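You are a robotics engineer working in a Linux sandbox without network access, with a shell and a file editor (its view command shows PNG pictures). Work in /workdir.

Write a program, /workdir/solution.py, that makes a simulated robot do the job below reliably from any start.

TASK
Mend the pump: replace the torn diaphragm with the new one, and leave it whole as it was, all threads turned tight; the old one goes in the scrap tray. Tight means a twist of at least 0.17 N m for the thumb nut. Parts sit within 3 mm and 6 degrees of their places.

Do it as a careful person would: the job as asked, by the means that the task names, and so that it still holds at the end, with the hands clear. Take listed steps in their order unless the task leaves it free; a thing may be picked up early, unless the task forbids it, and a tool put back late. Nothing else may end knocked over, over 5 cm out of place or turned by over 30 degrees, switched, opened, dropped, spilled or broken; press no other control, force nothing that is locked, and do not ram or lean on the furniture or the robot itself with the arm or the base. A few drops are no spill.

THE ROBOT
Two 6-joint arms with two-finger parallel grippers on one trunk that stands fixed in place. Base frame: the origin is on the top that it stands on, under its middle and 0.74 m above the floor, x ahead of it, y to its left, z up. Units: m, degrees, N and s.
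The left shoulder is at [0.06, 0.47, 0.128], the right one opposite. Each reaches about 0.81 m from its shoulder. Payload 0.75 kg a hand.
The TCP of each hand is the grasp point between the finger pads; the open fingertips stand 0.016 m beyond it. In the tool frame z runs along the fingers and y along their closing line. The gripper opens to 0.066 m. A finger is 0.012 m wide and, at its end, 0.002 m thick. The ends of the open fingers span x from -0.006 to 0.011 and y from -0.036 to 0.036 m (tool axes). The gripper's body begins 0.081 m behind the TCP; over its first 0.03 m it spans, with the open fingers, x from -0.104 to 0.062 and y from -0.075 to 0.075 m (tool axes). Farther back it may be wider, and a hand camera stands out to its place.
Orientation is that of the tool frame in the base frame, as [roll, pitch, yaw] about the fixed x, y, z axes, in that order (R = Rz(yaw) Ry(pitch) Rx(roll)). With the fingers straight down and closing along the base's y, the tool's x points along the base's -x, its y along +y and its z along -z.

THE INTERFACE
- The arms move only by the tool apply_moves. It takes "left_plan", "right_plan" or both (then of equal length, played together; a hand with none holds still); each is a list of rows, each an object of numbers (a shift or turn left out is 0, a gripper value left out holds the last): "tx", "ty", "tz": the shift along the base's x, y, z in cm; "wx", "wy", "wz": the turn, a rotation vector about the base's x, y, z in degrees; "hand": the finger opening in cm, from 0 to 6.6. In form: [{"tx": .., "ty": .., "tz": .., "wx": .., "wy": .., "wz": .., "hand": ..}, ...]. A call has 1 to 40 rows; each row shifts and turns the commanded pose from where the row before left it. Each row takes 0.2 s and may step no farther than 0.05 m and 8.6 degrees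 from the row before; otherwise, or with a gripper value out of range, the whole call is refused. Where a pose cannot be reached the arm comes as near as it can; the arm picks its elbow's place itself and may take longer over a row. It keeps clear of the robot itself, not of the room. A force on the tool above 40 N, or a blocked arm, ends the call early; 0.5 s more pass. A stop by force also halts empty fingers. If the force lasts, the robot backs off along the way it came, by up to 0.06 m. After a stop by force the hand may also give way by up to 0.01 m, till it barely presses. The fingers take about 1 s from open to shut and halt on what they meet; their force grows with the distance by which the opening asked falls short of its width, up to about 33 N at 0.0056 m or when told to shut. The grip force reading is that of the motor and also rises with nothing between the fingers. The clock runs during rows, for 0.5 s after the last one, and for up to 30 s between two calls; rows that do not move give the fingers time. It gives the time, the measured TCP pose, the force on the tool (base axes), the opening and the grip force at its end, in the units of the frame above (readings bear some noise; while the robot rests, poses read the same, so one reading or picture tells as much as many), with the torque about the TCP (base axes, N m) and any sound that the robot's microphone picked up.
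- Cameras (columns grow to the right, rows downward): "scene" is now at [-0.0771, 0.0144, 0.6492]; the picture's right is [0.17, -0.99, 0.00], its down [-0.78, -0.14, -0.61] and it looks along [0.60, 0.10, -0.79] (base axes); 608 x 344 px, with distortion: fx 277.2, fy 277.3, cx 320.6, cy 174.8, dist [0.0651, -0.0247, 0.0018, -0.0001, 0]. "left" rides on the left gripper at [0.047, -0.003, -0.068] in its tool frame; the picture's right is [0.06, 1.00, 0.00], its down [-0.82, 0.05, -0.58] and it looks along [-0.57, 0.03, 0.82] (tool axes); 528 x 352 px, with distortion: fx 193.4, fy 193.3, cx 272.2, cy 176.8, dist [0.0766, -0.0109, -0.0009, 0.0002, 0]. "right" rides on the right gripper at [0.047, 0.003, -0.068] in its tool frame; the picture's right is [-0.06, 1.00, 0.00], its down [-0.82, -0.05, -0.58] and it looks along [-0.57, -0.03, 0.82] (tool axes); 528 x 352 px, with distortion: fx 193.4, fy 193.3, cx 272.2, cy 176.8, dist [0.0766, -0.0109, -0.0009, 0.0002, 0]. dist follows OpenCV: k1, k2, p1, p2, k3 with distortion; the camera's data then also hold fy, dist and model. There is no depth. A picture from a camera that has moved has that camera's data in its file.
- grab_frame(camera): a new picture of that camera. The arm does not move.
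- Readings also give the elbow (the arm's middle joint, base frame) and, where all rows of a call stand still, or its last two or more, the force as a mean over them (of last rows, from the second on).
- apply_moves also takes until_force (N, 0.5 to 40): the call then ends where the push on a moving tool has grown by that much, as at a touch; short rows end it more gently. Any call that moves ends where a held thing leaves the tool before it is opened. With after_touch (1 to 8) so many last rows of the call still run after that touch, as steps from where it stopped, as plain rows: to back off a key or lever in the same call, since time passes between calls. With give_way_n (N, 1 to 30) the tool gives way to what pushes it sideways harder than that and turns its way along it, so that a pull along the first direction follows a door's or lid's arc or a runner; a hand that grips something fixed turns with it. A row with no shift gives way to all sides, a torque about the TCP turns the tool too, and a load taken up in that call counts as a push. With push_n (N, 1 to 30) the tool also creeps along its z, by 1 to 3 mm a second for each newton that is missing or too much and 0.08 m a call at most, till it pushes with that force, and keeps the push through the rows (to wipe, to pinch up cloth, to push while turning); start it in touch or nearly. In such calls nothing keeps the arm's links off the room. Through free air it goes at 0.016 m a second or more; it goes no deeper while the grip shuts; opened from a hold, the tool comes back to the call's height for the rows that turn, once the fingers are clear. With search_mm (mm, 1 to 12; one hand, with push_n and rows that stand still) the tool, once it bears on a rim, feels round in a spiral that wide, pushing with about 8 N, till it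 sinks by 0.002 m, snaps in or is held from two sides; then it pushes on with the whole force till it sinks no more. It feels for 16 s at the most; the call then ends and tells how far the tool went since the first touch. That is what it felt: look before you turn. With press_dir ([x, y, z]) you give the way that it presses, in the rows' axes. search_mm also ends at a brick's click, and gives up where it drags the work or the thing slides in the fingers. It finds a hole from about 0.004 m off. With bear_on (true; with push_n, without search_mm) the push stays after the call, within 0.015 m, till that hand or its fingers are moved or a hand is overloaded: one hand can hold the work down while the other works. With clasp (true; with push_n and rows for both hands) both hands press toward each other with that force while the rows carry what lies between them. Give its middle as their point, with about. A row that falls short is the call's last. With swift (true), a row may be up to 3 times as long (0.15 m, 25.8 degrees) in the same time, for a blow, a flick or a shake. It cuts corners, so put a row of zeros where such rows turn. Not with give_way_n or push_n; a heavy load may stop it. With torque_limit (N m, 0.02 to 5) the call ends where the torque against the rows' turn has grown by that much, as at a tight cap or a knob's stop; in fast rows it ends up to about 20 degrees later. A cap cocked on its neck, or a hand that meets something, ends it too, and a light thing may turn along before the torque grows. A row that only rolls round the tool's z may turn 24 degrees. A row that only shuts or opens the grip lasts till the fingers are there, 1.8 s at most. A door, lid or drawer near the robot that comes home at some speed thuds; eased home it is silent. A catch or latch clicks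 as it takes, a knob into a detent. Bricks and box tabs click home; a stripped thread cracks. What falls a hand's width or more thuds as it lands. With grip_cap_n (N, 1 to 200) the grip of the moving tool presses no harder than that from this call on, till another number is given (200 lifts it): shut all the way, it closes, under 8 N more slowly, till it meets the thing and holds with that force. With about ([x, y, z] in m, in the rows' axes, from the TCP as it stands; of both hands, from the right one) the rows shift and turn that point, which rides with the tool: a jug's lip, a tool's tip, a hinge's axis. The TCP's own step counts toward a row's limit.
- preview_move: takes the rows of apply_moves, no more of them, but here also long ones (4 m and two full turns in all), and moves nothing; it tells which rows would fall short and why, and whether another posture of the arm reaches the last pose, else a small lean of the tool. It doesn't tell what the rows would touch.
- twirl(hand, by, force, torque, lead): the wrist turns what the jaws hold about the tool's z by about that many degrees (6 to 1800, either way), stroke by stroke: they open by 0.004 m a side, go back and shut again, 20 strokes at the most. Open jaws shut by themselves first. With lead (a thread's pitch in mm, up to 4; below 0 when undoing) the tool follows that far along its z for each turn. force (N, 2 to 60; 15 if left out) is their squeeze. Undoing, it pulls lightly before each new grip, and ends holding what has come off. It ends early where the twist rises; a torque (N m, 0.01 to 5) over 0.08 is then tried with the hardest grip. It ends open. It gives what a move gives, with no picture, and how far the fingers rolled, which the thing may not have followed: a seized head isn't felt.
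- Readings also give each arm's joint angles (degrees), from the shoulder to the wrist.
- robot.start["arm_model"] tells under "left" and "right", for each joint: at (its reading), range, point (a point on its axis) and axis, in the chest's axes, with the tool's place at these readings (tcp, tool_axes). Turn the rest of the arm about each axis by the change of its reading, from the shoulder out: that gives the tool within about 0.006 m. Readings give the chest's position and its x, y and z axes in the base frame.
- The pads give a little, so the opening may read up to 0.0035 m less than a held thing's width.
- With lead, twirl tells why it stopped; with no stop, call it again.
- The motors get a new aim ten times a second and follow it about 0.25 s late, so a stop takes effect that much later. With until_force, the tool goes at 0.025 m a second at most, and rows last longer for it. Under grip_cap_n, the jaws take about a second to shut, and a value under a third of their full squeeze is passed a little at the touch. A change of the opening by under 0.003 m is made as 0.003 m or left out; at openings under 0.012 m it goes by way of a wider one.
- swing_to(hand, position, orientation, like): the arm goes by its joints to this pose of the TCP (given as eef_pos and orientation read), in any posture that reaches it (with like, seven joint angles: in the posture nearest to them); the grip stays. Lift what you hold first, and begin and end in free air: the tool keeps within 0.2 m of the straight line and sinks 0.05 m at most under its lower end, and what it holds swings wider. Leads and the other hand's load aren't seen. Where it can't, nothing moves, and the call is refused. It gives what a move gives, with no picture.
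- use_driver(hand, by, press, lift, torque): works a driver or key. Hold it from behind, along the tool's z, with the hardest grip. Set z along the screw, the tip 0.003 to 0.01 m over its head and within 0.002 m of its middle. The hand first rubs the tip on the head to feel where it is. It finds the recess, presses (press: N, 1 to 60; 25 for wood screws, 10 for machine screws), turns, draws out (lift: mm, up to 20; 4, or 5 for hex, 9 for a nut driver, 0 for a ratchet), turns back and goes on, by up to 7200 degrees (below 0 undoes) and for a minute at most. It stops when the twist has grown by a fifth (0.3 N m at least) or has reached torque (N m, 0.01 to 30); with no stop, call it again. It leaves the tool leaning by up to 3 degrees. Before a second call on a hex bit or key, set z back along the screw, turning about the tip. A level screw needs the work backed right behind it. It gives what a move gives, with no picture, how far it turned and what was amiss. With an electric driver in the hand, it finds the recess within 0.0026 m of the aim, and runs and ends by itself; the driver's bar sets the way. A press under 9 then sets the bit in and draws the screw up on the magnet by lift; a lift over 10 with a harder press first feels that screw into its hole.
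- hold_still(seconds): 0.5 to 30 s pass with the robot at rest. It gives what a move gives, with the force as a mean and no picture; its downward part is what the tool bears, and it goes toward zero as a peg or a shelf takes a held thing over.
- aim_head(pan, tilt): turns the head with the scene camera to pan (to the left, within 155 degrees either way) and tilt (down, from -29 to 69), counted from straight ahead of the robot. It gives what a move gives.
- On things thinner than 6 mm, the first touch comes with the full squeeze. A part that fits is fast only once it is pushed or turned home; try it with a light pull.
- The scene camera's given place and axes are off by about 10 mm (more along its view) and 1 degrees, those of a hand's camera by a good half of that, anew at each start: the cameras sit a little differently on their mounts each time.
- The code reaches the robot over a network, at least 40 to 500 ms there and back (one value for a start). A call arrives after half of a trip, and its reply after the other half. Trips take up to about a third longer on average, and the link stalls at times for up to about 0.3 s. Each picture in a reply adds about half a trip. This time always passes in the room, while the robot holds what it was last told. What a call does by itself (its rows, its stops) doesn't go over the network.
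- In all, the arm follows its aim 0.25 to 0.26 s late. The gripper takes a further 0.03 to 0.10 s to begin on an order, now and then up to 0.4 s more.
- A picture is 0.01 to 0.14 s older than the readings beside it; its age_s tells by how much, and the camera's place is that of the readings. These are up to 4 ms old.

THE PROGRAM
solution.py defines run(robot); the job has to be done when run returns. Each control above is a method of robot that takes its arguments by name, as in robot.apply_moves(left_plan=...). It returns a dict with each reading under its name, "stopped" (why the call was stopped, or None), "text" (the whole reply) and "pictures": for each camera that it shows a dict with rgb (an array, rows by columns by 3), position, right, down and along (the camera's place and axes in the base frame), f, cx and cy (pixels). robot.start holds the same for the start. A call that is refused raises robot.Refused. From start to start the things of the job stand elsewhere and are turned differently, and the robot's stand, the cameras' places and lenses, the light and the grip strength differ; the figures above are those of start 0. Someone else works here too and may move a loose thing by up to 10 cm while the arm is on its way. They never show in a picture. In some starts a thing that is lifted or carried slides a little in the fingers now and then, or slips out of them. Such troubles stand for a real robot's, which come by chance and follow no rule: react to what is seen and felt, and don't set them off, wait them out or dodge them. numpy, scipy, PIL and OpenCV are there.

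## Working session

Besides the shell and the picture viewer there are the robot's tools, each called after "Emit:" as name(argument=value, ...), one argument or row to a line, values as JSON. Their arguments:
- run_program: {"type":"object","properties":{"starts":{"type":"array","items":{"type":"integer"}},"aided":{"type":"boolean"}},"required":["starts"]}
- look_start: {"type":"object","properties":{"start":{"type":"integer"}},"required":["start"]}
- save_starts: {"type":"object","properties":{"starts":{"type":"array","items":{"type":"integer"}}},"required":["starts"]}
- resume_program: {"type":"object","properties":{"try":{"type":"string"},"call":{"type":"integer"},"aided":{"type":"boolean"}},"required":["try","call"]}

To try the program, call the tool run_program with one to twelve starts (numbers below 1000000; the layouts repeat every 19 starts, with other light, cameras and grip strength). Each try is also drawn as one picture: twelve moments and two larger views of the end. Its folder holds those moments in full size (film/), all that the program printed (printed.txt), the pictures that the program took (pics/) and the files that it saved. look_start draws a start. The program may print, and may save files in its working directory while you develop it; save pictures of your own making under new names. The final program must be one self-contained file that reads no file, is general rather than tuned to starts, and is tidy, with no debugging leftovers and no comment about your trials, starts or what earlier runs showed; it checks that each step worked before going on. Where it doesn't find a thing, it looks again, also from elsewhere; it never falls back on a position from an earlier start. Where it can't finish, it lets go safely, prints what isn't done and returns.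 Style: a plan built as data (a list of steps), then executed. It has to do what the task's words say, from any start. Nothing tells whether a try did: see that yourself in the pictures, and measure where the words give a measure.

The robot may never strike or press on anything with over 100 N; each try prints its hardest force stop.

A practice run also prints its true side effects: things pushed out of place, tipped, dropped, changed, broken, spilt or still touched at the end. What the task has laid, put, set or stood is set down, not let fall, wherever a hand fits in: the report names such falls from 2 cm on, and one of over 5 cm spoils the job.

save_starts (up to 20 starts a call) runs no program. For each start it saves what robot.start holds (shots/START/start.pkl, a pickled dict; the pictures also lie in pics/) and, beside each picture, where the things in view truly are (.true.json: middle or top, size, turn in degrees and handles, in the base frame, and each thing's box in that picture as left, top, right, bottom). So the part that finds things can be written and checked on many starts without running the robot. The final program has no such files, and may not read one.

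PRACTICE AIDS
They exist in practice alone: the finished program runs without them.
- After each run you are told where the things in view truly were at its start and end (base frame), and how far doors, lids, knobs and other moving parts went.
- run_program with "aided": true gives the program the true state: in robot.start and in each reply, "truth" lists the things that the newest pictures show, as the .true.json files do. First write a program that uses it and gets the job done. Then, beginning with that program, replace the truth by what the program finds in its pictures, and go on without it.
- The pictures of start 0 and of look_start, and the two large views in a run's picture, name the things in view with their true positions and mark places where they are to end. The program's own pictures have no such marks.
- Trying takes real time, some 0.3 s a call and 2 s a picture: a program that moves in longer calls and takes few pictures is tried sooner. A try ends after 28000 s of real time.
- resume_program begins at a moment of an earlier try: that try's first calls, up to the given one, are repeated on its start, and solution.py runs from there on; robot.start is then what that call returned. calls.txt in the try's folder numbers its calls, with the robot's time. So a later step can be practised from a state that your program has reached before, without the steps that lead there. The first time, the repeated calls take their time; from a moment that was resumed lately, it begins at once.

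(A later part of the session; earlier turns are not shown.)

Emit:
run_program(
  starts=[404,141,225,217,231,412,413,414,415,416,417,418],
  aided=true,
)

```text
start 404: the program ran to its end; ended at 1198 s after 737 calls; force stops 0; side effects: none; picture: runs/047_start404/film.png
truly, at the start (base frame, m): new diaphragm middle [0.061, 0.242, 0.006], turned -70.0 degrees; valve head middle [0.131, 0.046, 0.124], turned -135.0 degrees; thumb nut middle [0.131, 0.072, 0.146], turned -135.0 degrees; thumb nut middle [0.131, 0.02, 0.146], turned -135.0 degrees; torn diaphragm middle [0.131, 0.046, 0.104], turned -135.0 degrees; mend scrap top [0.06, -0.184, 0.004], turned -103.0 degrees; repair leaflet middle [0.432, 0.177, 0.133], turned -137.0 degrees
truly, at the end (base frame, m): new diaphragm middle [0.131, 0.047, 0.104], turned -135.0 degrees; valve head middle [0.131, 0.047, 0.124], turned -135.0 degrees; thumb nut middle [0.131, 0.072, 0.147], turned 139.0 degrees; thumb nut middle [0.131, 0.02, 0.147], turned 166.0 degrees; torn diaphragm middle [0.057, -0.182, 0.01], turned 77.0 degrees; mend scrap top [0.06, -0.183, 0.004], turned -103.0 degrees; repair leaflet middle [0.432, 0.177, 0.133], turned -137.0 degrees
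[401] put the head back: the head does not lie as it did
[706] The first nut is tight at 0.26 N m.
[736] The second nut is tight at 0.26 N m.
[737] The pump is mended.
calls 737 real 934 s {'aim_head': 10, 'grab_frame': 64, 'swing_to': 4, 'apply_moves': 826} cpu 31

start 141: the program ran to its end; ended at 1208 s after 726 calls; force stops 0; side effects: none; picture: runs/047_start141/film.png
truly, at the start (base frame, m): new diaphragm middle [0.004, 0.13, 0.006], turned -78.0 degrees; valve head middle [0.131, 0.046, 0.124], turned -135.0 degrees; thumb nut middle [0.131, 0.072, 0.146], turned -135.0 degrees; thumb nut middle [0.131, 0.02, 0.146], turned -135.0 degrees; torn diaphragm middle [0.131, 0.046, 0.104], turned -135.0 degrees; mend scrap top [0.051, -0.17, 0.004], turned -160.0 degrees; repair leaflet middle [0.509, 0.125, 0.133], turned -118.0 degrees
truly, at the end (base frame, m): new diaphragm middle [0.131, 0.045, 0.104], turned 45.0 degrees; valve head middle [0.131, 0.046, 0.124], turned -135.0 degrees; thumb nut middle [0.131, 0.072, 0.147], turned 142.0 degrees; thumb nut middle [0.131, 0.02, 0.147], turned -61.0 degrees; torn diaphragm middle [0.054, -0.175, 0.01], turned 18.0 degrees; mend scrap top [0.051, -0.17, 0.004], turned -160.0 degrees
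[698] The first nut is tight at 0.26 N m.
[725] The second nut is tight at 0.27 N m.
[726] The pump is mended.
calls 726 real 920 s {'aim_head': 11, 'grab_frame': 58, 'swing_to': 4, 'apply_moves': 825} cpu 21

start 225: the program ran to its end; ended at 400 s after 193 calls; force stops 0; side effects: none; picture: runs/047_start225/film.png
truly, at the start (base frame, m): new diaphragm middle [0.276, -0.174, 0.006], turned 122.0 degrees; valve head middle [0.09, -0.075, 0.124], turned 90.0 degrees; thumb nut middle [0.108, -0.094, 0.146], turned 90.0 degrees; thumb nut middle [0.071, -0.057, 0.146], turned 90.0 degrees; torn diaphragm middle [0.09, -0.075, 0.104], turned 90.0 degrees; mend scrap top [0.136, 0.101, 0.004], turned 91.0 degrees
truly, at the end (base frame, m): new diaphragm middle [0.276, -0.174, 0.006], turned 122.0 degrees; valve head middle [0.09, -0.075, 0.124], turned 90.0 degrees; thumb nut middle [0.358, -0.057, 0.011], turned -19.0 degrees; thumb nut middle [0.071, -0.057, 0.146], turned 90.0 degrees; torn diaphragm middle [0.09, -0.075, 0.104], turned 90.0 degrees; mend scrap top [0.136, 0.101, 0.004], turned 91.0 degrees
[120] take the first nut off: the first nut slipped out of the fingers
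[132] take the first nut off: no hand can get at the first nut
[137] take the first nut off: no hand can get at the first nut
[144] take the first nut off: the first nut is not where it was
[151] take the first nut off: no hand can get at the first nut
[156] take the first nut off: the first nut is not where it was
[176] take the first nut off: the first nut does not lie as it did
[183] take the first nut off: the first nut does not lie as it did
[190] take the first nut off: the first nut does not lie as it did
[193] Not done: take the first nut off; take the second nut off; part the head from the torn diaphragm; lay the head aside; put the torn diaphragm in the scrap tray; fit the new diaphragm; put the head back; put the first nut on and run it down; put the second nut on and run it down; tighten the first nut; tighten the second nut; take the hands clear
calls 193 real 287 s {'aim_head': 11, 'grab_frame': 33, 'swing_to': 2, 'apply_moves': 223} cpu 18

start 217: the program ran to its end; ended at 1284 s after 731 calls; force stops 0; side effects: none; picture: runs/047_start217/film.png
truly, at the start (base frame, m): new diaphragm middle [0.004, 0.13, 0.006], turned -78.0 degrees; valve head middle [0.131, 0.046, 0.124], turned -135.0 degrees; thumb nut middle [0.131, 0.072, 0.146], turned -135.0 degrees; thumb nut middle [0.131, 0.02, 0.146], turned -135.0 degrees; torn diaphragm middle [0.131, 0.046, 0.104], turned -135.0 degrees; mend scrap top [0.051, -0.17, 0.004], turned -160.0 degrees; repair leaflet middle [0.509, 0.125, 0.133], turned -118.0 degrees
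truly, at the end (base frame, m): new diaphragm middle [0.131, 0.045, 0.104], turned 45.0 degrees; valve head middle [0.131, 0.045, 0.124], turned -135.0 degrees; thumb nut middle [0.131, 0.072, 0.147], turned 140.0 degrees; thumb nut middle [0.131, 0.02, 0.147], turned 116.0 degrees; torn diaphragm middle [0.052, -0.169, 0.01], turned 110.0 degrees; mend scrap top [0.051, -0.17, 0.004], turned -160.0 degrees
[701] The first nut is tight at 0.26 N m.
[730] The second nut is tight at 0.26 N m.
[731] The pump is mended.
calls 731 real 987 s {'aim_head': 11, 'grab_frame': 68, 'swing_to': 4, 'apply_moves': 882} cpu 22

start 231: the program ran to its end; ended at 506 s after 280 calls; force stops 0; side effects: none; picture: runs/047_start231/film.png
truly, at the start (base frame, m): new diaphragm middle [0.104, 0.146, 0.006], turned 156.0 degrees; valve head middle [0.131, 0.046, 0.124], turned -135.0 degrees; thumb nut middle [0.131, 0.072, 0.146], turned -135.0 degrees; thumb nut middle [0.131, 0.02, 0.146], turned -135.0 degrees; torn diaphragm middle [0.131, 0.046, 0.104], turned -135.0 degrees; mend scrap top [0.084, -0.127, 0.004], turned -164.0 degrees; repair leaflet middle [0.441, 0.163, 0.133], turned -149.0 degrees
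truly, at the end (base frame, m): new diaphragm middle [0.104, 0.146, 0.006], turned 156.0 degrees; valve head middle [0.131, 0.046, 0.124], turned -135.0 degrees; thumb nut middle [0.205, 0.249, 0.009], turned 133.0 degrees; thumb nut middle [0.132, 0.017, 0.152], turned -119.0 degrees; torn diaphragm middle [0.131, 0.046, 0.104], turned -135.0 degrees; mend scrap top [0.084, -0.127, 0.004], turned -164.0 degrees
[212] take the second nut off: the second nut slipped out of the fingers
[228] take the second nut off: the second nut is not where it was
[245] take the second nut off: the left arm fell short
[247] take the second nut off: row 1 steps farther than a row can; nothing moved
[249] take the second nut off: row 1 steps farther than a row can; nothing moved
[251] take the second nut off: row 1 steps farther than a row can; nothing moved
[253] take the second nut off: row 1 steps farther than a row can; nothing moved
[255] take the second nut off: row 1 steps farther than a row can; nothing moved
[257] take the second nut off: row 1 steps farther than a row can; nothing moved
[259] set down what is held: row 1 steps farther than a row can; nothing moved
[261] set down what is held: row 1 steps farther than a row can; nothing moved
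[263] set down what is held: row 1 steps farther than a row can; nothing moved
[265] set down what is held: row 1 steps farther than a row can; nothing moved
[267] set down what is held: row 1 steps farther than a row can; nothing moved
[268] set down what is held: it found no way there; nothing moved
[269] set down what is held: it found no way there; nothing moved
[270] set down what is held: it found no way there; nothing moved
[271] set down what is held: it found no way there; nothing moved
[272] take the hands clear: it found no way there; nothing moved
[273] take the hands clear: it found no way there; nothing moved
[274] take the hands clear: it found no way there; nothing moved
[275] take the hands clear: it found no way there; nothing moved
[276] take the hands clear: it found no way there; nothing moved
[277] take the hands clear: it found no way there; nothing moved
[278] take the hands clear: it found no way there; nothing moved
[279] take the hands clear: it found no way there; nothing moved
[280] take the hands clear: it found no way there; nothing moved
[280] Not done: take the second nut off; part the head from the torn diaphragm; lay the head aside; put the torn diaphragm in the scrap tray; fit the new diaphragm; put the head back; put the first nut on and run it down; put the second nut on and run it down; tighten the first nut; tighten the second nut; take the hands clear
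calls 280 real 373 s {'aim_head': 11, 'grab_frame': 29, 'swing_to': 29, 'apply_moves': 291} cpu 11

start 412: the program ran to its end; ended at 1369 s after 705 calls; force stops 0; side effects: none; picture: runs/047_start412/film.png
truly, at the start (base frame, m): new diaphragm middle [0.121, -0.243, 0.006], turned -147.0 degrees; valve head middle [0.117, 0.06, 0.124], turned 45.0 degrees; thumb nut middle [0.117, 0.034, 0.146], turned 45.0 degrees; thumb nut middle [0.117, 0.086, 0.146], turned 45.0 degrees; torn diaphragm middle [0.117, 0.06, 0.104], turned 45.0 degrees; mend scrap top [0.191, 0.243, 0.004], turned 50.0 degrees; scrap tray middle [0.191, 0.243, 0.015], turned 50.0 degrees
truly, at the end (base frame, m): new diaphragm middle [0.117, 0.059, 0.104], turned -135.0 degrees; valve head middle [0.117, 0.06, 0.124], turned 45.0 degrees; thumb nut middle [0.117, 0.034, 0.147], turned -22.0 degrees; thumb nut middle [0.117, 0.086, 0.147], turned 115.0 degrees; torn diaphragm middle [0.19, 0.24, 0.01], turned 52.0 degrees; mend scrap top [0.191, 0.243, 0.004], turned 50.0 degrees; scrap tray middle [0.191, 0.243, 0.015], turned 50.0 degrees
[274] put the torn diaphragm in the scrap tray: the torn diaphragm slipped out of the fingers
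[667] The first nut is tight at 0.34 N m.
[704] The second nut is tight at 0.26 N m.
[705] The pump is mended.
calls 705 real 1027 s {'aim_head': 12, 'grab_frame': 77, 'swing_to': 5, 'apply_moves': 913} cpu 21

start 413: the program ran to its end; ended at 1220 s after 757 calls; force stops 0; side effects: none; picture: runs/047_start413/film.png
truly, at the start (base frame, m): new diaphragm middle [0.194, 0.287, 0.006], turned 51.0 degrees; valve head middle [0.131, 0.046, 0.124], turned -135.0 degrees; thumb nut middle [0.131, 0.072, 0.146], turned -135.0 degrees; thumb nut middle [0.131, 0.02, 0.146], turned -135.0 degrees; torn diaphragm middle [0.131, 0.046, 0.104], turned -135.0 degrees; mend scrap top [0.046, -0.192, 0.004], turned -158.0 degrees; repair leaflet middle [0.435, 0.112, 0.133], turned -139.0 degrees
truly, at the end (base frame, m): new diaphragm middle [0.131, 0.045, 0.104], turned 45.0 degrees; valve head middle [0.131, 0.046, 0.124], turned -135.0 degrees; thumb nut middle [0.131, 0.072, 0.147], turned -156.0 degrees; thumb nut middle [0.131, 0.02, 0.147], turned 128.0 degrees; torn diaphragm middle [0.049, -0.189, 0.01], turned 24.0 degrees; mend scrap top [0.046, -0.192, 0.004], turned -158.0 degrees
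[347] fit the new diaphragm: the new diaphragm slipped out of the fingers
[423] put the head back: the head slipped out of the fingers
[734] The first nut is tight at 0.26 N m.
[756] The second nut is tight at 0.31 N m.
[757] The pump is mended.
calls 757 real 963 s {'aim_head': 9, 'grab_frame': 64, 'swing_to': 4, 'apply_moves': 857} cpu 28

start 414: the program ran to its end; ended at 1428 s after 849 calls; force stops 0; side effects: none; picture: runs/047_start414/film.png
truly, at the start (base frame, m): new diaphragm middle [0.112, -0.061, 0.006], turned -49.0 degrees; valve head middle [0.117, 0.06, 0.124], turned 45.0 degrees; thumb nut middle [0.117, 0.034, 0.146], turned 45.0 degrees; thumb nut middle [0.117, 0.086, 0.146], turned 45.0 degrees; torn diaphragm middle [0.117, 0.06, 0.104], turned 45.0 degrees; mend scrap top [0.363, 0.161, 0.004], turned 41.0 degrees; scrap tray middle [0.363, 0.161, 0.015], turned 41.0 degrees
truly, at the end (base frame, m): new diaphragm middle [0.117, 0.06, 0.104], turned -135.0 degrees; valve head middle [0.117, 0.06, 0.124], turned 45.0 degrees; thumb nut middle [0.117, 0.034, 0.147], turned -42.0 degrees; thumb nut middle [0.117, 0.086, 0.147], turned 175.0 degrees; torn diaphragm middle [0.364, 0.159, 0.01], turned 40.0 degrees; mend scrap top [0.363, 0.161, 0.004], turned 41.0 degrees
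[204] take the second nut off: the second nut slipped out of the fingers
[281] part the head from the torn diaphragm: the head does not sit well in the fingers
[317] put the torn diaphragm in the scrap tray: the fingers missed the torn diaphragm
[599] put the second nut on and run it down: the second nut does not lie as it did
[617] put the second nut on and run it down: the second nut does not lie between the fingers
[639] put the second nut on and run it down: the second nut does not lie between the fingers
[816] The first nut is tight at 0.25 N m.
[848] The second nut is tight at 0.28 N m.
[849] The pump is mended.
calls 849 real 1110 s {'aim_head': 10, 'grab_frame': 80, 'swing_to': 4, 'apply_moves': 986} cpu 27

start 415: the program ran to its end; ended at 1311 s after 766 calls; force stops 0; side effects: none; picture: runs/047_start415/film.png
truly, at the start (base frame, m): new diaphragm middle [0.276, -0.174, 0.006], turned 122.0 degrees; valve head middle [0.09, -0.075, 0.124], turned 90.0 degrees; thumb nut middle [0.109, -0.093, 0.146], turned 90.0 degrees; thumb nut middle [0.072, -0.056, 0.146], turned 90.0 degrees; torn diaphragm middle [0.09, -0.075, 0.104], turned 90.0 degrees; mend scrap top [0.136, 0.101, 0.004], turned 91.0 degrees
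truly, at the end (base frame, m): new diaphragm middle [0.089, -0.076, 0.104], turned 90.0 degrees; valve head middle [0.09, -0.076, 0.124], turned 90.0 degrees; thumb nut middle [0.108, -0.093, 0.147], turned -84.0 degrees; thumb nut middle [0.071, -0.056, 0.147], turned -29.0 degrees; torn diaphragm middle [0.138, 0.098, 0.01], turned 91.0 degrees; mend scrap top [0.136, 0.101, 0.004], turned 91.0 degrees
[743] The first nut is tight at 0.26 N m.
[764] The second nut is tight at 0.27 N m.
[766] The pump is mended.
calls 766 real 1010 s {'aim_head': 11, 'grab_frame': 69, 'swing_to': 4, 'apply_moves': 902} cpu 25

start 416: the program ran to its end; ended at 574 s after 296 calls; force stops 0; side effects: none; picture: runs/047_start416/film.png
truly, at the start (base frame, m): new diaphragm middle [0.159, -0.031, 0.006], turned -47.0 degrees; valve head middle [0.36, -0.075, 0.124], turned -90.0 degrees; thumb nut middle [0.342, -0.056, 0.146], turned -90.0 degrees; thumb nut middle [0.379, -0.093, 0.146], turned -90.0 degrees; torn diaphragm middle [0.36, -0.075, 0.104], turned -90.0 degrees; mend scrap top [0.254, -0.308, 0.004], turned -110.0 degrees; scrap tray middle [0.254, -0.308, 0.015], turned -110.0 degrees; repair leaflet middle [0.644, 0.074, 0.133], turned -89.0 degrees
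truly, at the end (base frame, m): new diaphragm middle [0.159, -0.031, 0.006], turned -47.0 degrees; valve head middle [0.36, -0.075, 0.124], turned -90.0 degrees; thumb nut middle [0.364, -0.19, 0.011], turned 106.0 degrees; thumb nut middle [0.379, -0.093, 0.146], turned -90.0 degrees; torn diaphragm middle [0.36, -0.075, 0.104], turned -90.0 degrees; mend scrap top [0.254, -0.308, 0.004], turned -110.0 degrees; scrap tray middle [0.254, -0.308, 0.015], turned -110.0 degrees; spare switch box middle [0.51, 0.693, 0.016], turned -92.0 degrees
[116] take the first nut off: the first nut slipped out of the fingers
[142] take the first nut off: the first nut does not lie between the fingers
[160] take the first nut off: the first nut does not lie between the fingers
[182] take the first nut off: the first nut does not lie between the fingers
[207] take the first nut off: the first nut does not lie between the fingers
[225] take the first nut off: the first nut does not lie between the fingers
[250] take the first nut off: the first nut does not lie between the fingers
[270] take the first nut off: the first nut does not lie between the fingers
[291] take the first nut off: the first nut does not lie between the fingers
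[296] Not done: take the first nut off; take the second nut off; part the head from the torn diaphragm; lay the head aside; put the torn diaphragm in the scrap tray; fit the new diaphragm; put the head back; put the first nut on and run it down; put the second nut on and run it down; tighten the first nut; tighten the second nut; take the hands clear
calls 296 real 375 s {'aim_head': 10, 'grab_frame': 37, 'swing_to': 2, 'apply_moves': 307} cpu 19

start 417: the program ran to its end; ended at 1287 s after 692 calls; force stops 0; side effects: none; picture: runs/047_start417/film.png
truly, at the start (base frame, m): new diaphragm middle [0.233, -0.119, 0.006], turned -122.0 degrees; valve head middle [0.117, 0.06, 0.124], turned 45.0 degrees; thumb nut middle [0.117, 0.034, 0.146], turned 45.0 degrees; thumb nut middle [0.117, 0.086, 0.146], turned 45.0 degrees; torn diaphragm middle [0.117, 0.06, 0.104], turned 45.0 degrees; mend scrap top [0.383, 0.136, 0.004], turned 68.0 degrees; scrap tray middle [0.383, 0.136, 0.015], turned 68.0 degrees
truly, at the end (base frame, m): new diaphragm middle [0.117, 0.061, 0.104], turned -135.0 degrees; valve head middle [0.116, 0.06, 0.124], turned 45.0 degrees; thumb nut middle [0.117, 0.034, 0.147], turned -53.0 degrees; thumb nut middle [0.117, 0.086, 0.147], turned -45.0 degrees; torn diaphragm middle [0.381, 0.136, 0.01], turned 67.0 degrees; mend scrap top [0.383, 0.136, 0.004], turned 68.0 degrees
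[658] The first nut is tight at 0.26 N m.
[691] The second nut is tight at 0.26 N m.
[692] The pump is mended.
calls 692 real 982 s {'aim_head': 10, 'grab_frame': 71, 'swing_to': 5, 'apply_moves': 876} cpu 20

start 418: the program ran to its end; ended at 1107 s after 684 calls; force stops 0; side effects: none; picture: runs/047_start418/film.png
truly, at the start (base frame, m): new diaphragm middle [0.237, -0.078, 0.006], turned 163.0 degrees; valve head middle [0.152, 0.095, 0.124], turned 45.0 degrees; thumb nut middle [0.152, 0.069, 0.146], turned 45.0 degrees; thumb nut middle [0.152, 0.122, 0.146], turned 45.0 degrees; torn diaphragm middle [0.152, 0.095, 0.104], turned 45.0 degrees; mend scrap top [0.401, 0.158, 0.004], turned 76.0 degrees; scrap tray middle [0.401, 0.158, 0.015], turned 76.0 degrees
truly, at the end (base frame, m): new diaphragm middle [0.153, 0.096, 0.104], turned -135.0 degrees; valve head middle [0.152, 0.095, 0.124], turned 45.0 degrees; thumb nut middle [0.152, 0.069, 0.147], turned -35.0 degrees; thumb nut middle [0.152, 0.122, 0.147], turned -12.0 degrees; torn diaphragm middle [0.402, 0.158, 0.01], turned 75.0 degrees; mend scrap top [0.401, 0.158, 0.004], turned 76.0 degrees
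[643] The first nut is tight at 0.29 N m.
[682] The second nut is tight at 0.25 N m.
[684] The pump is mended.
calls 684 real 858 s {'aim_head': 9, 'grab_frame': 58, 'swing_to': 3, 'apply_moves': 769} cpu 18
```

```bash
cd /workdir/runs && awk '$1>=105' 047_start225/trace.txt | cut -c1-220 | head -130
```

```text
 105     roll 143 Mz -0.01 F[-1.4  1.6 -6.9] gap 0.0231 True
 108     settle [ 0.1 -0.4  0.9  0.  -0.   0.3]
 108 > shut_on right first nut
 110     roll 143 Mz 0.01 F[-1.2 -2.7 -0.1] gap 0.0224 True
 114     settle [ 0.7  0.4 -0.3 -0.   0.  -0. ]
 114 > shut_on right first nut
 116     roll 143 Mz 0.0 F[-1.8 -1.4  0.2] gap 0.0225 True
 119       fit#11 q0.90 [-0.7 -0.3  0.1  0.   0.2 -0. ]
 119     grip [ 0.5 -0.3 21.9 -0.   0.4  0. ] gap 0.0224 square True world [ 119.2 -100.2  165.5] y-138.7 l0.0
 119 > lay_down right right
 119     route right [array([ 106., -100.,  260.]), array([ 139., -208.,   90.]), array([ 139., -208.,   69.])]
 120    STOPPED apply_moves stopped in row 6 (right hand): the held thing left the tool; the commanded pose is now the measured one
 120    SOUND ['heard: thud']
 120 !! take the first nut off: the first nut slipped out of the fingers
 120 > recover
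 122 > find first nut [ 119.9 -100.3  235.7] y-136.2 l4.7
 122     route right [array([  84., -113.,  252.])]
 124       fit#12 q0.91 [ 0.1 -0.4 -0.1 -0.  -0.   0. ]
 124       fit#13 q0.18 [ 0.3 -0.1  2.3  0.1  0.1  0. ]
 124     seated first nut False None
 124       search 0.73 [82.4 27.2  0. ] y0.0 l0.0 0.67 [91.4 -2.8  0. ] y0.0 l0.0
 124       search 0.65 [91.4 -8.3 12. ] y0.0 l0.0 0.47 [65.9  8.2 12. ] y0.0 l0.0
 124       search 0.74 [83.9  5.2 36. ] y0.0 l0.0 0.67 [ 89.9 -18.8  36. ] y0.0 l0.0
 124       search 0.95 [ 86.9 -41.3  98. ] y0.0 l0.0 0.41 [  16.4 -117.8   98. ] y0.0 l0.0
 124       search 0.99 [ 85.4 -59.3 138. ] y0.0 l0.0 0.41 [  26.9 -125.3  138. ] y0.0 l0.0
 124       search 0.95 [ 82.4 -45.8 110. ] y0.0 l0.0 0.42 [  19.4 -120.8  110. ] y0.0 l0.0
 124       search 0.95 [ 82.4 -45.8 108.7] y0.0 l0.0 0.42 [  19.4 -120.8  108.7] y0.0 l0.0
 124       lie 1 [ -19.3 -105.    12. ] y60.0 l90.0
 124       fit#14 q0.86 [ 1.4 -2.   1.1 -1.2 -0.2 -0. ]
 124     track first nut [ -16.9 -105.2   11.8] y61.0 l89.8 [0.0]
 124 > take_up first nut right
 124 > sight right first nut
 124     route right [array([ -29., -201.,  172.])]
 126       search 0.96 [ -66.4 -148.7    0. ] y0.0 l0.0 0.49 [ -78.4 -237.2    0. ] y0.0 l0.0
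 126       search 0.10 [ 64.4 -36.8  12. ] y0.0 l0.0 0.10 [ 53.9 -59.3  12. ] y0.0 l0.0
 126       search 0.10 [ 110.9 -161.3   36. ] y0.0 l0.0 0.10 [ 52.4 -62.3  36. ] y0.0 l0.0
 126       search 0.83 [115.4   5.2  98. ] y0.0 l0.0 0.10 [  20.9 -171.8   98. ] y0.0 l0.0
 126       search 0.83 [ 77.9 -63.8 138. ] y0.0 l0.0 0.39 [ 65.9 -81.8 138. ] y0.0 l0.0
 126       search 0.95 [112.4  -0.8 110. ] y0.0 l0.0 0.70 [101.9 -20.3 110. ] y0.0 l0.0
 126       search 0.93 [113.9   2.2 108.7] y0.0 l0.0 0.71 [103.4 -17.3 108.7] y0.0 l0.0
 126       lie 1 [ -80. -241.   12.] y90.0 l90.0
 126       fit#15 q0.30 [ 0.3  0.4 -2.2  3.8  0.4 -0. ]
 126     track first nut None None
 126     route right [array([  11., -174.,  222.]), array([   0., -109.,  222.])]
 129       search 0.91 [ -96.4 -136.7    0. ] y0.0 l0.0 0.59 [-10.9 -99.2   0. ] y0.0 l0.0
 129       search 0.46 [92.9 -6.8 12. ] y0.0 l0.0 0.36 [ 61.4 -89.3  12. ] y0.0 l0.0
 129       search 0.45 [ 89.9 -17.3  36. ] y0.0 l0.0 0.38 [ 59.9 -92.3  36. ] y0.0 l0.0
 129       search 0.48 [  10.4 -107.3   98. ] y0.0 l0.0 0.29 [ 77.9 -54.8  98. ] y0.0 l0.0
 129       search 0.48 [  17.9 -110.3  138. ] y0.0 l0.0 0.29 [  16.4 -134.3  138. ] y0.0 l0.0
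 129       search 0.50 [  11.9 -107.3  110. ] y0.0 l0.0 0.32 [  10.4 -131.3  110. ] y0.0 l0.0
 129       search 0.50 [  11.9 -107.3  108.7] y0.0 l0.0 0.32 [  10.4 -129.8  108.7] y0.0 l0.0
 129       lie 1 [ -16.1 -106.7   12. ] y75.0 l90.0
 129       fit#16 q0.82 [ 0.6 -0.   2.   7.9  1.1  0. ]
 129     track first nut [ -15.7 -104.9   12.1] y-111.1 l90.6 [0.0]
 129 > sight left first nut
 129     route right [array([ 297., -457.,  337.])]
 130     route left [array([106., -35., 220.])]
 132       search 0.86 [ 72.8 -32.9   0. ] y0.0 l0.0 0.79 [ 33.8 -73.4   0. ] y0.0 l0.0
 132       search 0.85 [ 74.9 -30.8  12. ] y0.0 l0.0 0.81 [ 37.4 -71.3  12. ] y0.0 l0.0
 132       search 0.83 [ 46.4 -66.8  36. ] y0.0 l0.0 0.82 [ 80.9 -29.3  36. ] y0.0 l0.0
 132       search 0.97 [ 67.4 -59.3  98. ] y0.0 l0.0 0.66 [ 98.9 -26.3  98. ] y0.0 l0.0
 132       search 1.01 [ 82.4 -45.8 138. ] y0.0 l0.0 0.71 [  35.9 -101.3  138. ] y0.0 l0.0
 132       search 1.00 [ 68.9 -53.3 110. ] y0.0 l0.0 0.75 [  14.9 -119.3  110. ] y0.0 l0.0
 132       search 1.00 [ 68.9 -53.3 108.7] y0.0 l0.0 0.76 [  14.9 -120.8  108.7] y0.0 l0.0
 132       lie 1 [ 22.6 -80.6   0. ] y0.0 l0.0
 132       fit#17 q0.42 [ 3.1  0.5 -4.6  0.5 -1.   0.1]
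 132     track first nut None None
 132       lie 1 [ 64.7 -34.8  24. ] y0.0 l90.0
 132       fit#18 q0.69 [ 0.  -0.8  3.  -0.6  6.3  0. ]
 132     track first nut [ 69.8 -35.7  23.6] y-179.3 l94.1 [0.0]
 132 !! take the first nut off: no hand can get at the first nut
 132 > recover
 133 > take_up first nut right
 133 > sight right first nut
 133     route left [array([301., 469., 334.])]
 134     route right [array([103.,  41., 172.])]
 137       search 0.66 [ -17.2 -110.7    0. ] y0.0 l0.0 0.48 [ -30.7 -143.7    0. ] y0.0 l0.0
 137       search 0.47 [  55.4 -155.3   12. ] y0.0 l0.0 0.10 [145.4 -12.8  12. ] y0.0 l0.0
 137       search 0.64 [ 10.4 -78.8  36. ] y0.0 l0.0 0.44 [  65.9 -128.3   36. ] y0.0 l0.0
 137       search 0.84 [  61.4 -111.8   98. ] y0.0 l0.0 0.76 [  38.9 -156.8   98. ] y0.0 l0.0
 137       search 0.93 [ 85.4 -54.8 138. ] y0.0 l0.0 0.72 [ 79.4 -75.8 138. ] y0.0 l0.0
 137       search 0.82 [ 67.4 -96.8 110. ] y0.0 l0.0 0.80 [  52.4 -132.8  110. ] y0.0 l0.0
 137       search 0.81 [ 67.4 -93.8 108.7] y0.0 l0.0 0.79 [  50.9 -135.8  108.7] y0.0 l0.0
 137       lie 1 [ -15.3 -115.1    4.4] y-165.0 l45.0
 137       fit#19 q0.52 [-3.4 -0.6 -4.3  2.2  0.4 -1.2]
 137     track first nut None None
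 137       lie 1 [ -30.5 -124.7   12. ] y-45.0 l90.0
 137       fit#20 q0.63 [ 0.  -1.1  1.1 -1.2  0.7 -0. ]
 137     track first nut [ -30.3 -126.1   12.1] y135.9 l90.4 [0.0]
 137 > sight left first nut
 137 !! take the first nut off: no hand can get at the first nut
 137 > recover
 138 > take_up first nut right
 138 > sight right first nut
 138     route right [array([  86., -171.,  220.]), array([ -14., -178.,  112.])]
 141       search 0.85 [-108.3  -76.6    0. ] y0.0 l0.0 0.64 [ -51.3 -187.6    0. ] y0.0 l0.0
 141       search 0.13 [145.4 -47.3  12. ] y0.0 l0.0 0.10 [ 128.9 -134.3   12. ] y0.0 l0.0
 141       search 0.15 [122.9 -74.3  36. ] y0.0 l0.0 0.10 [  47.9 -158.3   36. ] y0.0 l0.0
 141       search 0.08 [  67.4 -162.8   98. ] y0.0 l0.0 0.07 [  68.9 -140.3   98. ] y0.0 l0.0
 141       search 0.04 [  16.4 -171.8  138. ] y0.0 l0.0 0.04 [  38.9 -171.8  138. ] y0.0 l0.0
 141       search 0.07 [  58.4 -152.3  110. ] y0.0 l0.0 0.04 [  11.9 -149.3  110. ] y0.0 l0.0
 141       search 0.07 [  59.9 -150.8  108.7] y0.0 l0.0 0.06 [  56.9 -171.8  108.7] y0.0 l0.0
 141       lie 1 [ -54.2 -162.7    4.4] y-30.0 l45.0
 141       fit#21 q0.47 [ 0.3 -1.  -0.1 -0.3 -0.1  0.2]
 141     track first nut None None
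 141       lie 1 [ -42.5 -170.9   12. ] y-150.0 l90.0
 141       fit#22 q0.53 [ 0.3  2.5 -1.9  3.7 -1.3 -0. ]
 141     track first nut None None
 141     route right [array([  73., -170.,  222.]), array([ 78., -58., 222.])]
 144       search 0.79 [ 13.2 -75.1   0. ] y0.0 l0.0 0.77 [ 19.2 -99.1   0. ] y0.0 l0.0
 144       search 0.77 [ 50.9 -81.8  12. ] y0.0 l0.0 0.77 [ 17.9 -74.3  12. ] y0.0 l0.0
 144       search 0.78 [ 32.9 -68.3  36. ] y0.0 l0.0 0.77 [ 56.9 -75.8  36. ] y0.0 l0.0
 144       search 1.01 [ 65.9 -69.8  98. ] y0.0 l0.0 0.51 [ 35.9 -83.3  98. ] y0.0 l0.0
 144       search 1.01 [ 80.9 -62.3 138. ] y0.0 l0.0 0.44 [  20.9 -140.3  138. ] y0.0 l0.0
 144       search 1.01 [ 70.4 -66.8 110. ] y0.0 l0.0 0.48 [ 40.4 -81.8 110. ] y0.0 l0.0
 144       search 1.01 [ 70.4 -66.8 108.7] y0.0 l0.0 0.50 [ 40.4 -81.8 108.7] y0.0 l0.0
 144 > sight left first nut
 144 !! take the first nut off: the first nut is not where it was
 144 > recover
 145 > find first nut [ -30.3 -126.1   12.1] y135.9 l90.4
 145 > sight right first nut
 145     route right [array([  73., -170.,  222.]), array([ -14., -178.,  112.])]
 148       search 0.88 [-105.3  -78.1    0. ] y0.0 l0.0 0.65 [-70.8   1.4   0. ] y0.0 l0.0
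 148       search 0.10 [151.4 -60.8  12. ] y0.0 l0.0 0.10 [  52.4 -123.8   12. ] y0.0 l0.0
 148       search 0.10 [  47.9 -158.3   36. ] y0.0 l0.0 0.10 [  74.9 -159.8   36. ] y0.0 l0.0
 148       search 0.08 [  25.4 -171.8   98. ] y0.0 l0.0 0.07 [  67.4 -161.3   98. ] y0.0 l0.0
 148       search 0.04 [  17.9 -171.8  138. ] y0.0 l0.0 0.04 [  40.4 -171.8  138. ] y0.0 l0.0
 148       search 0.06 [  56.9 -167.3  110. ] y0.0 l0.0 0.05 [  16.4 -153.8  110. ] y0.0 l0.0
 148       search 0.06 [  58.4 -165.8  108.7] y0.0 l0.0 0.05 [  16.4 -152.3  108.7] y0.0 l0.0
 148       lie 1 [ -48.3 -197.5    4.4] y150.0 l45.0
```

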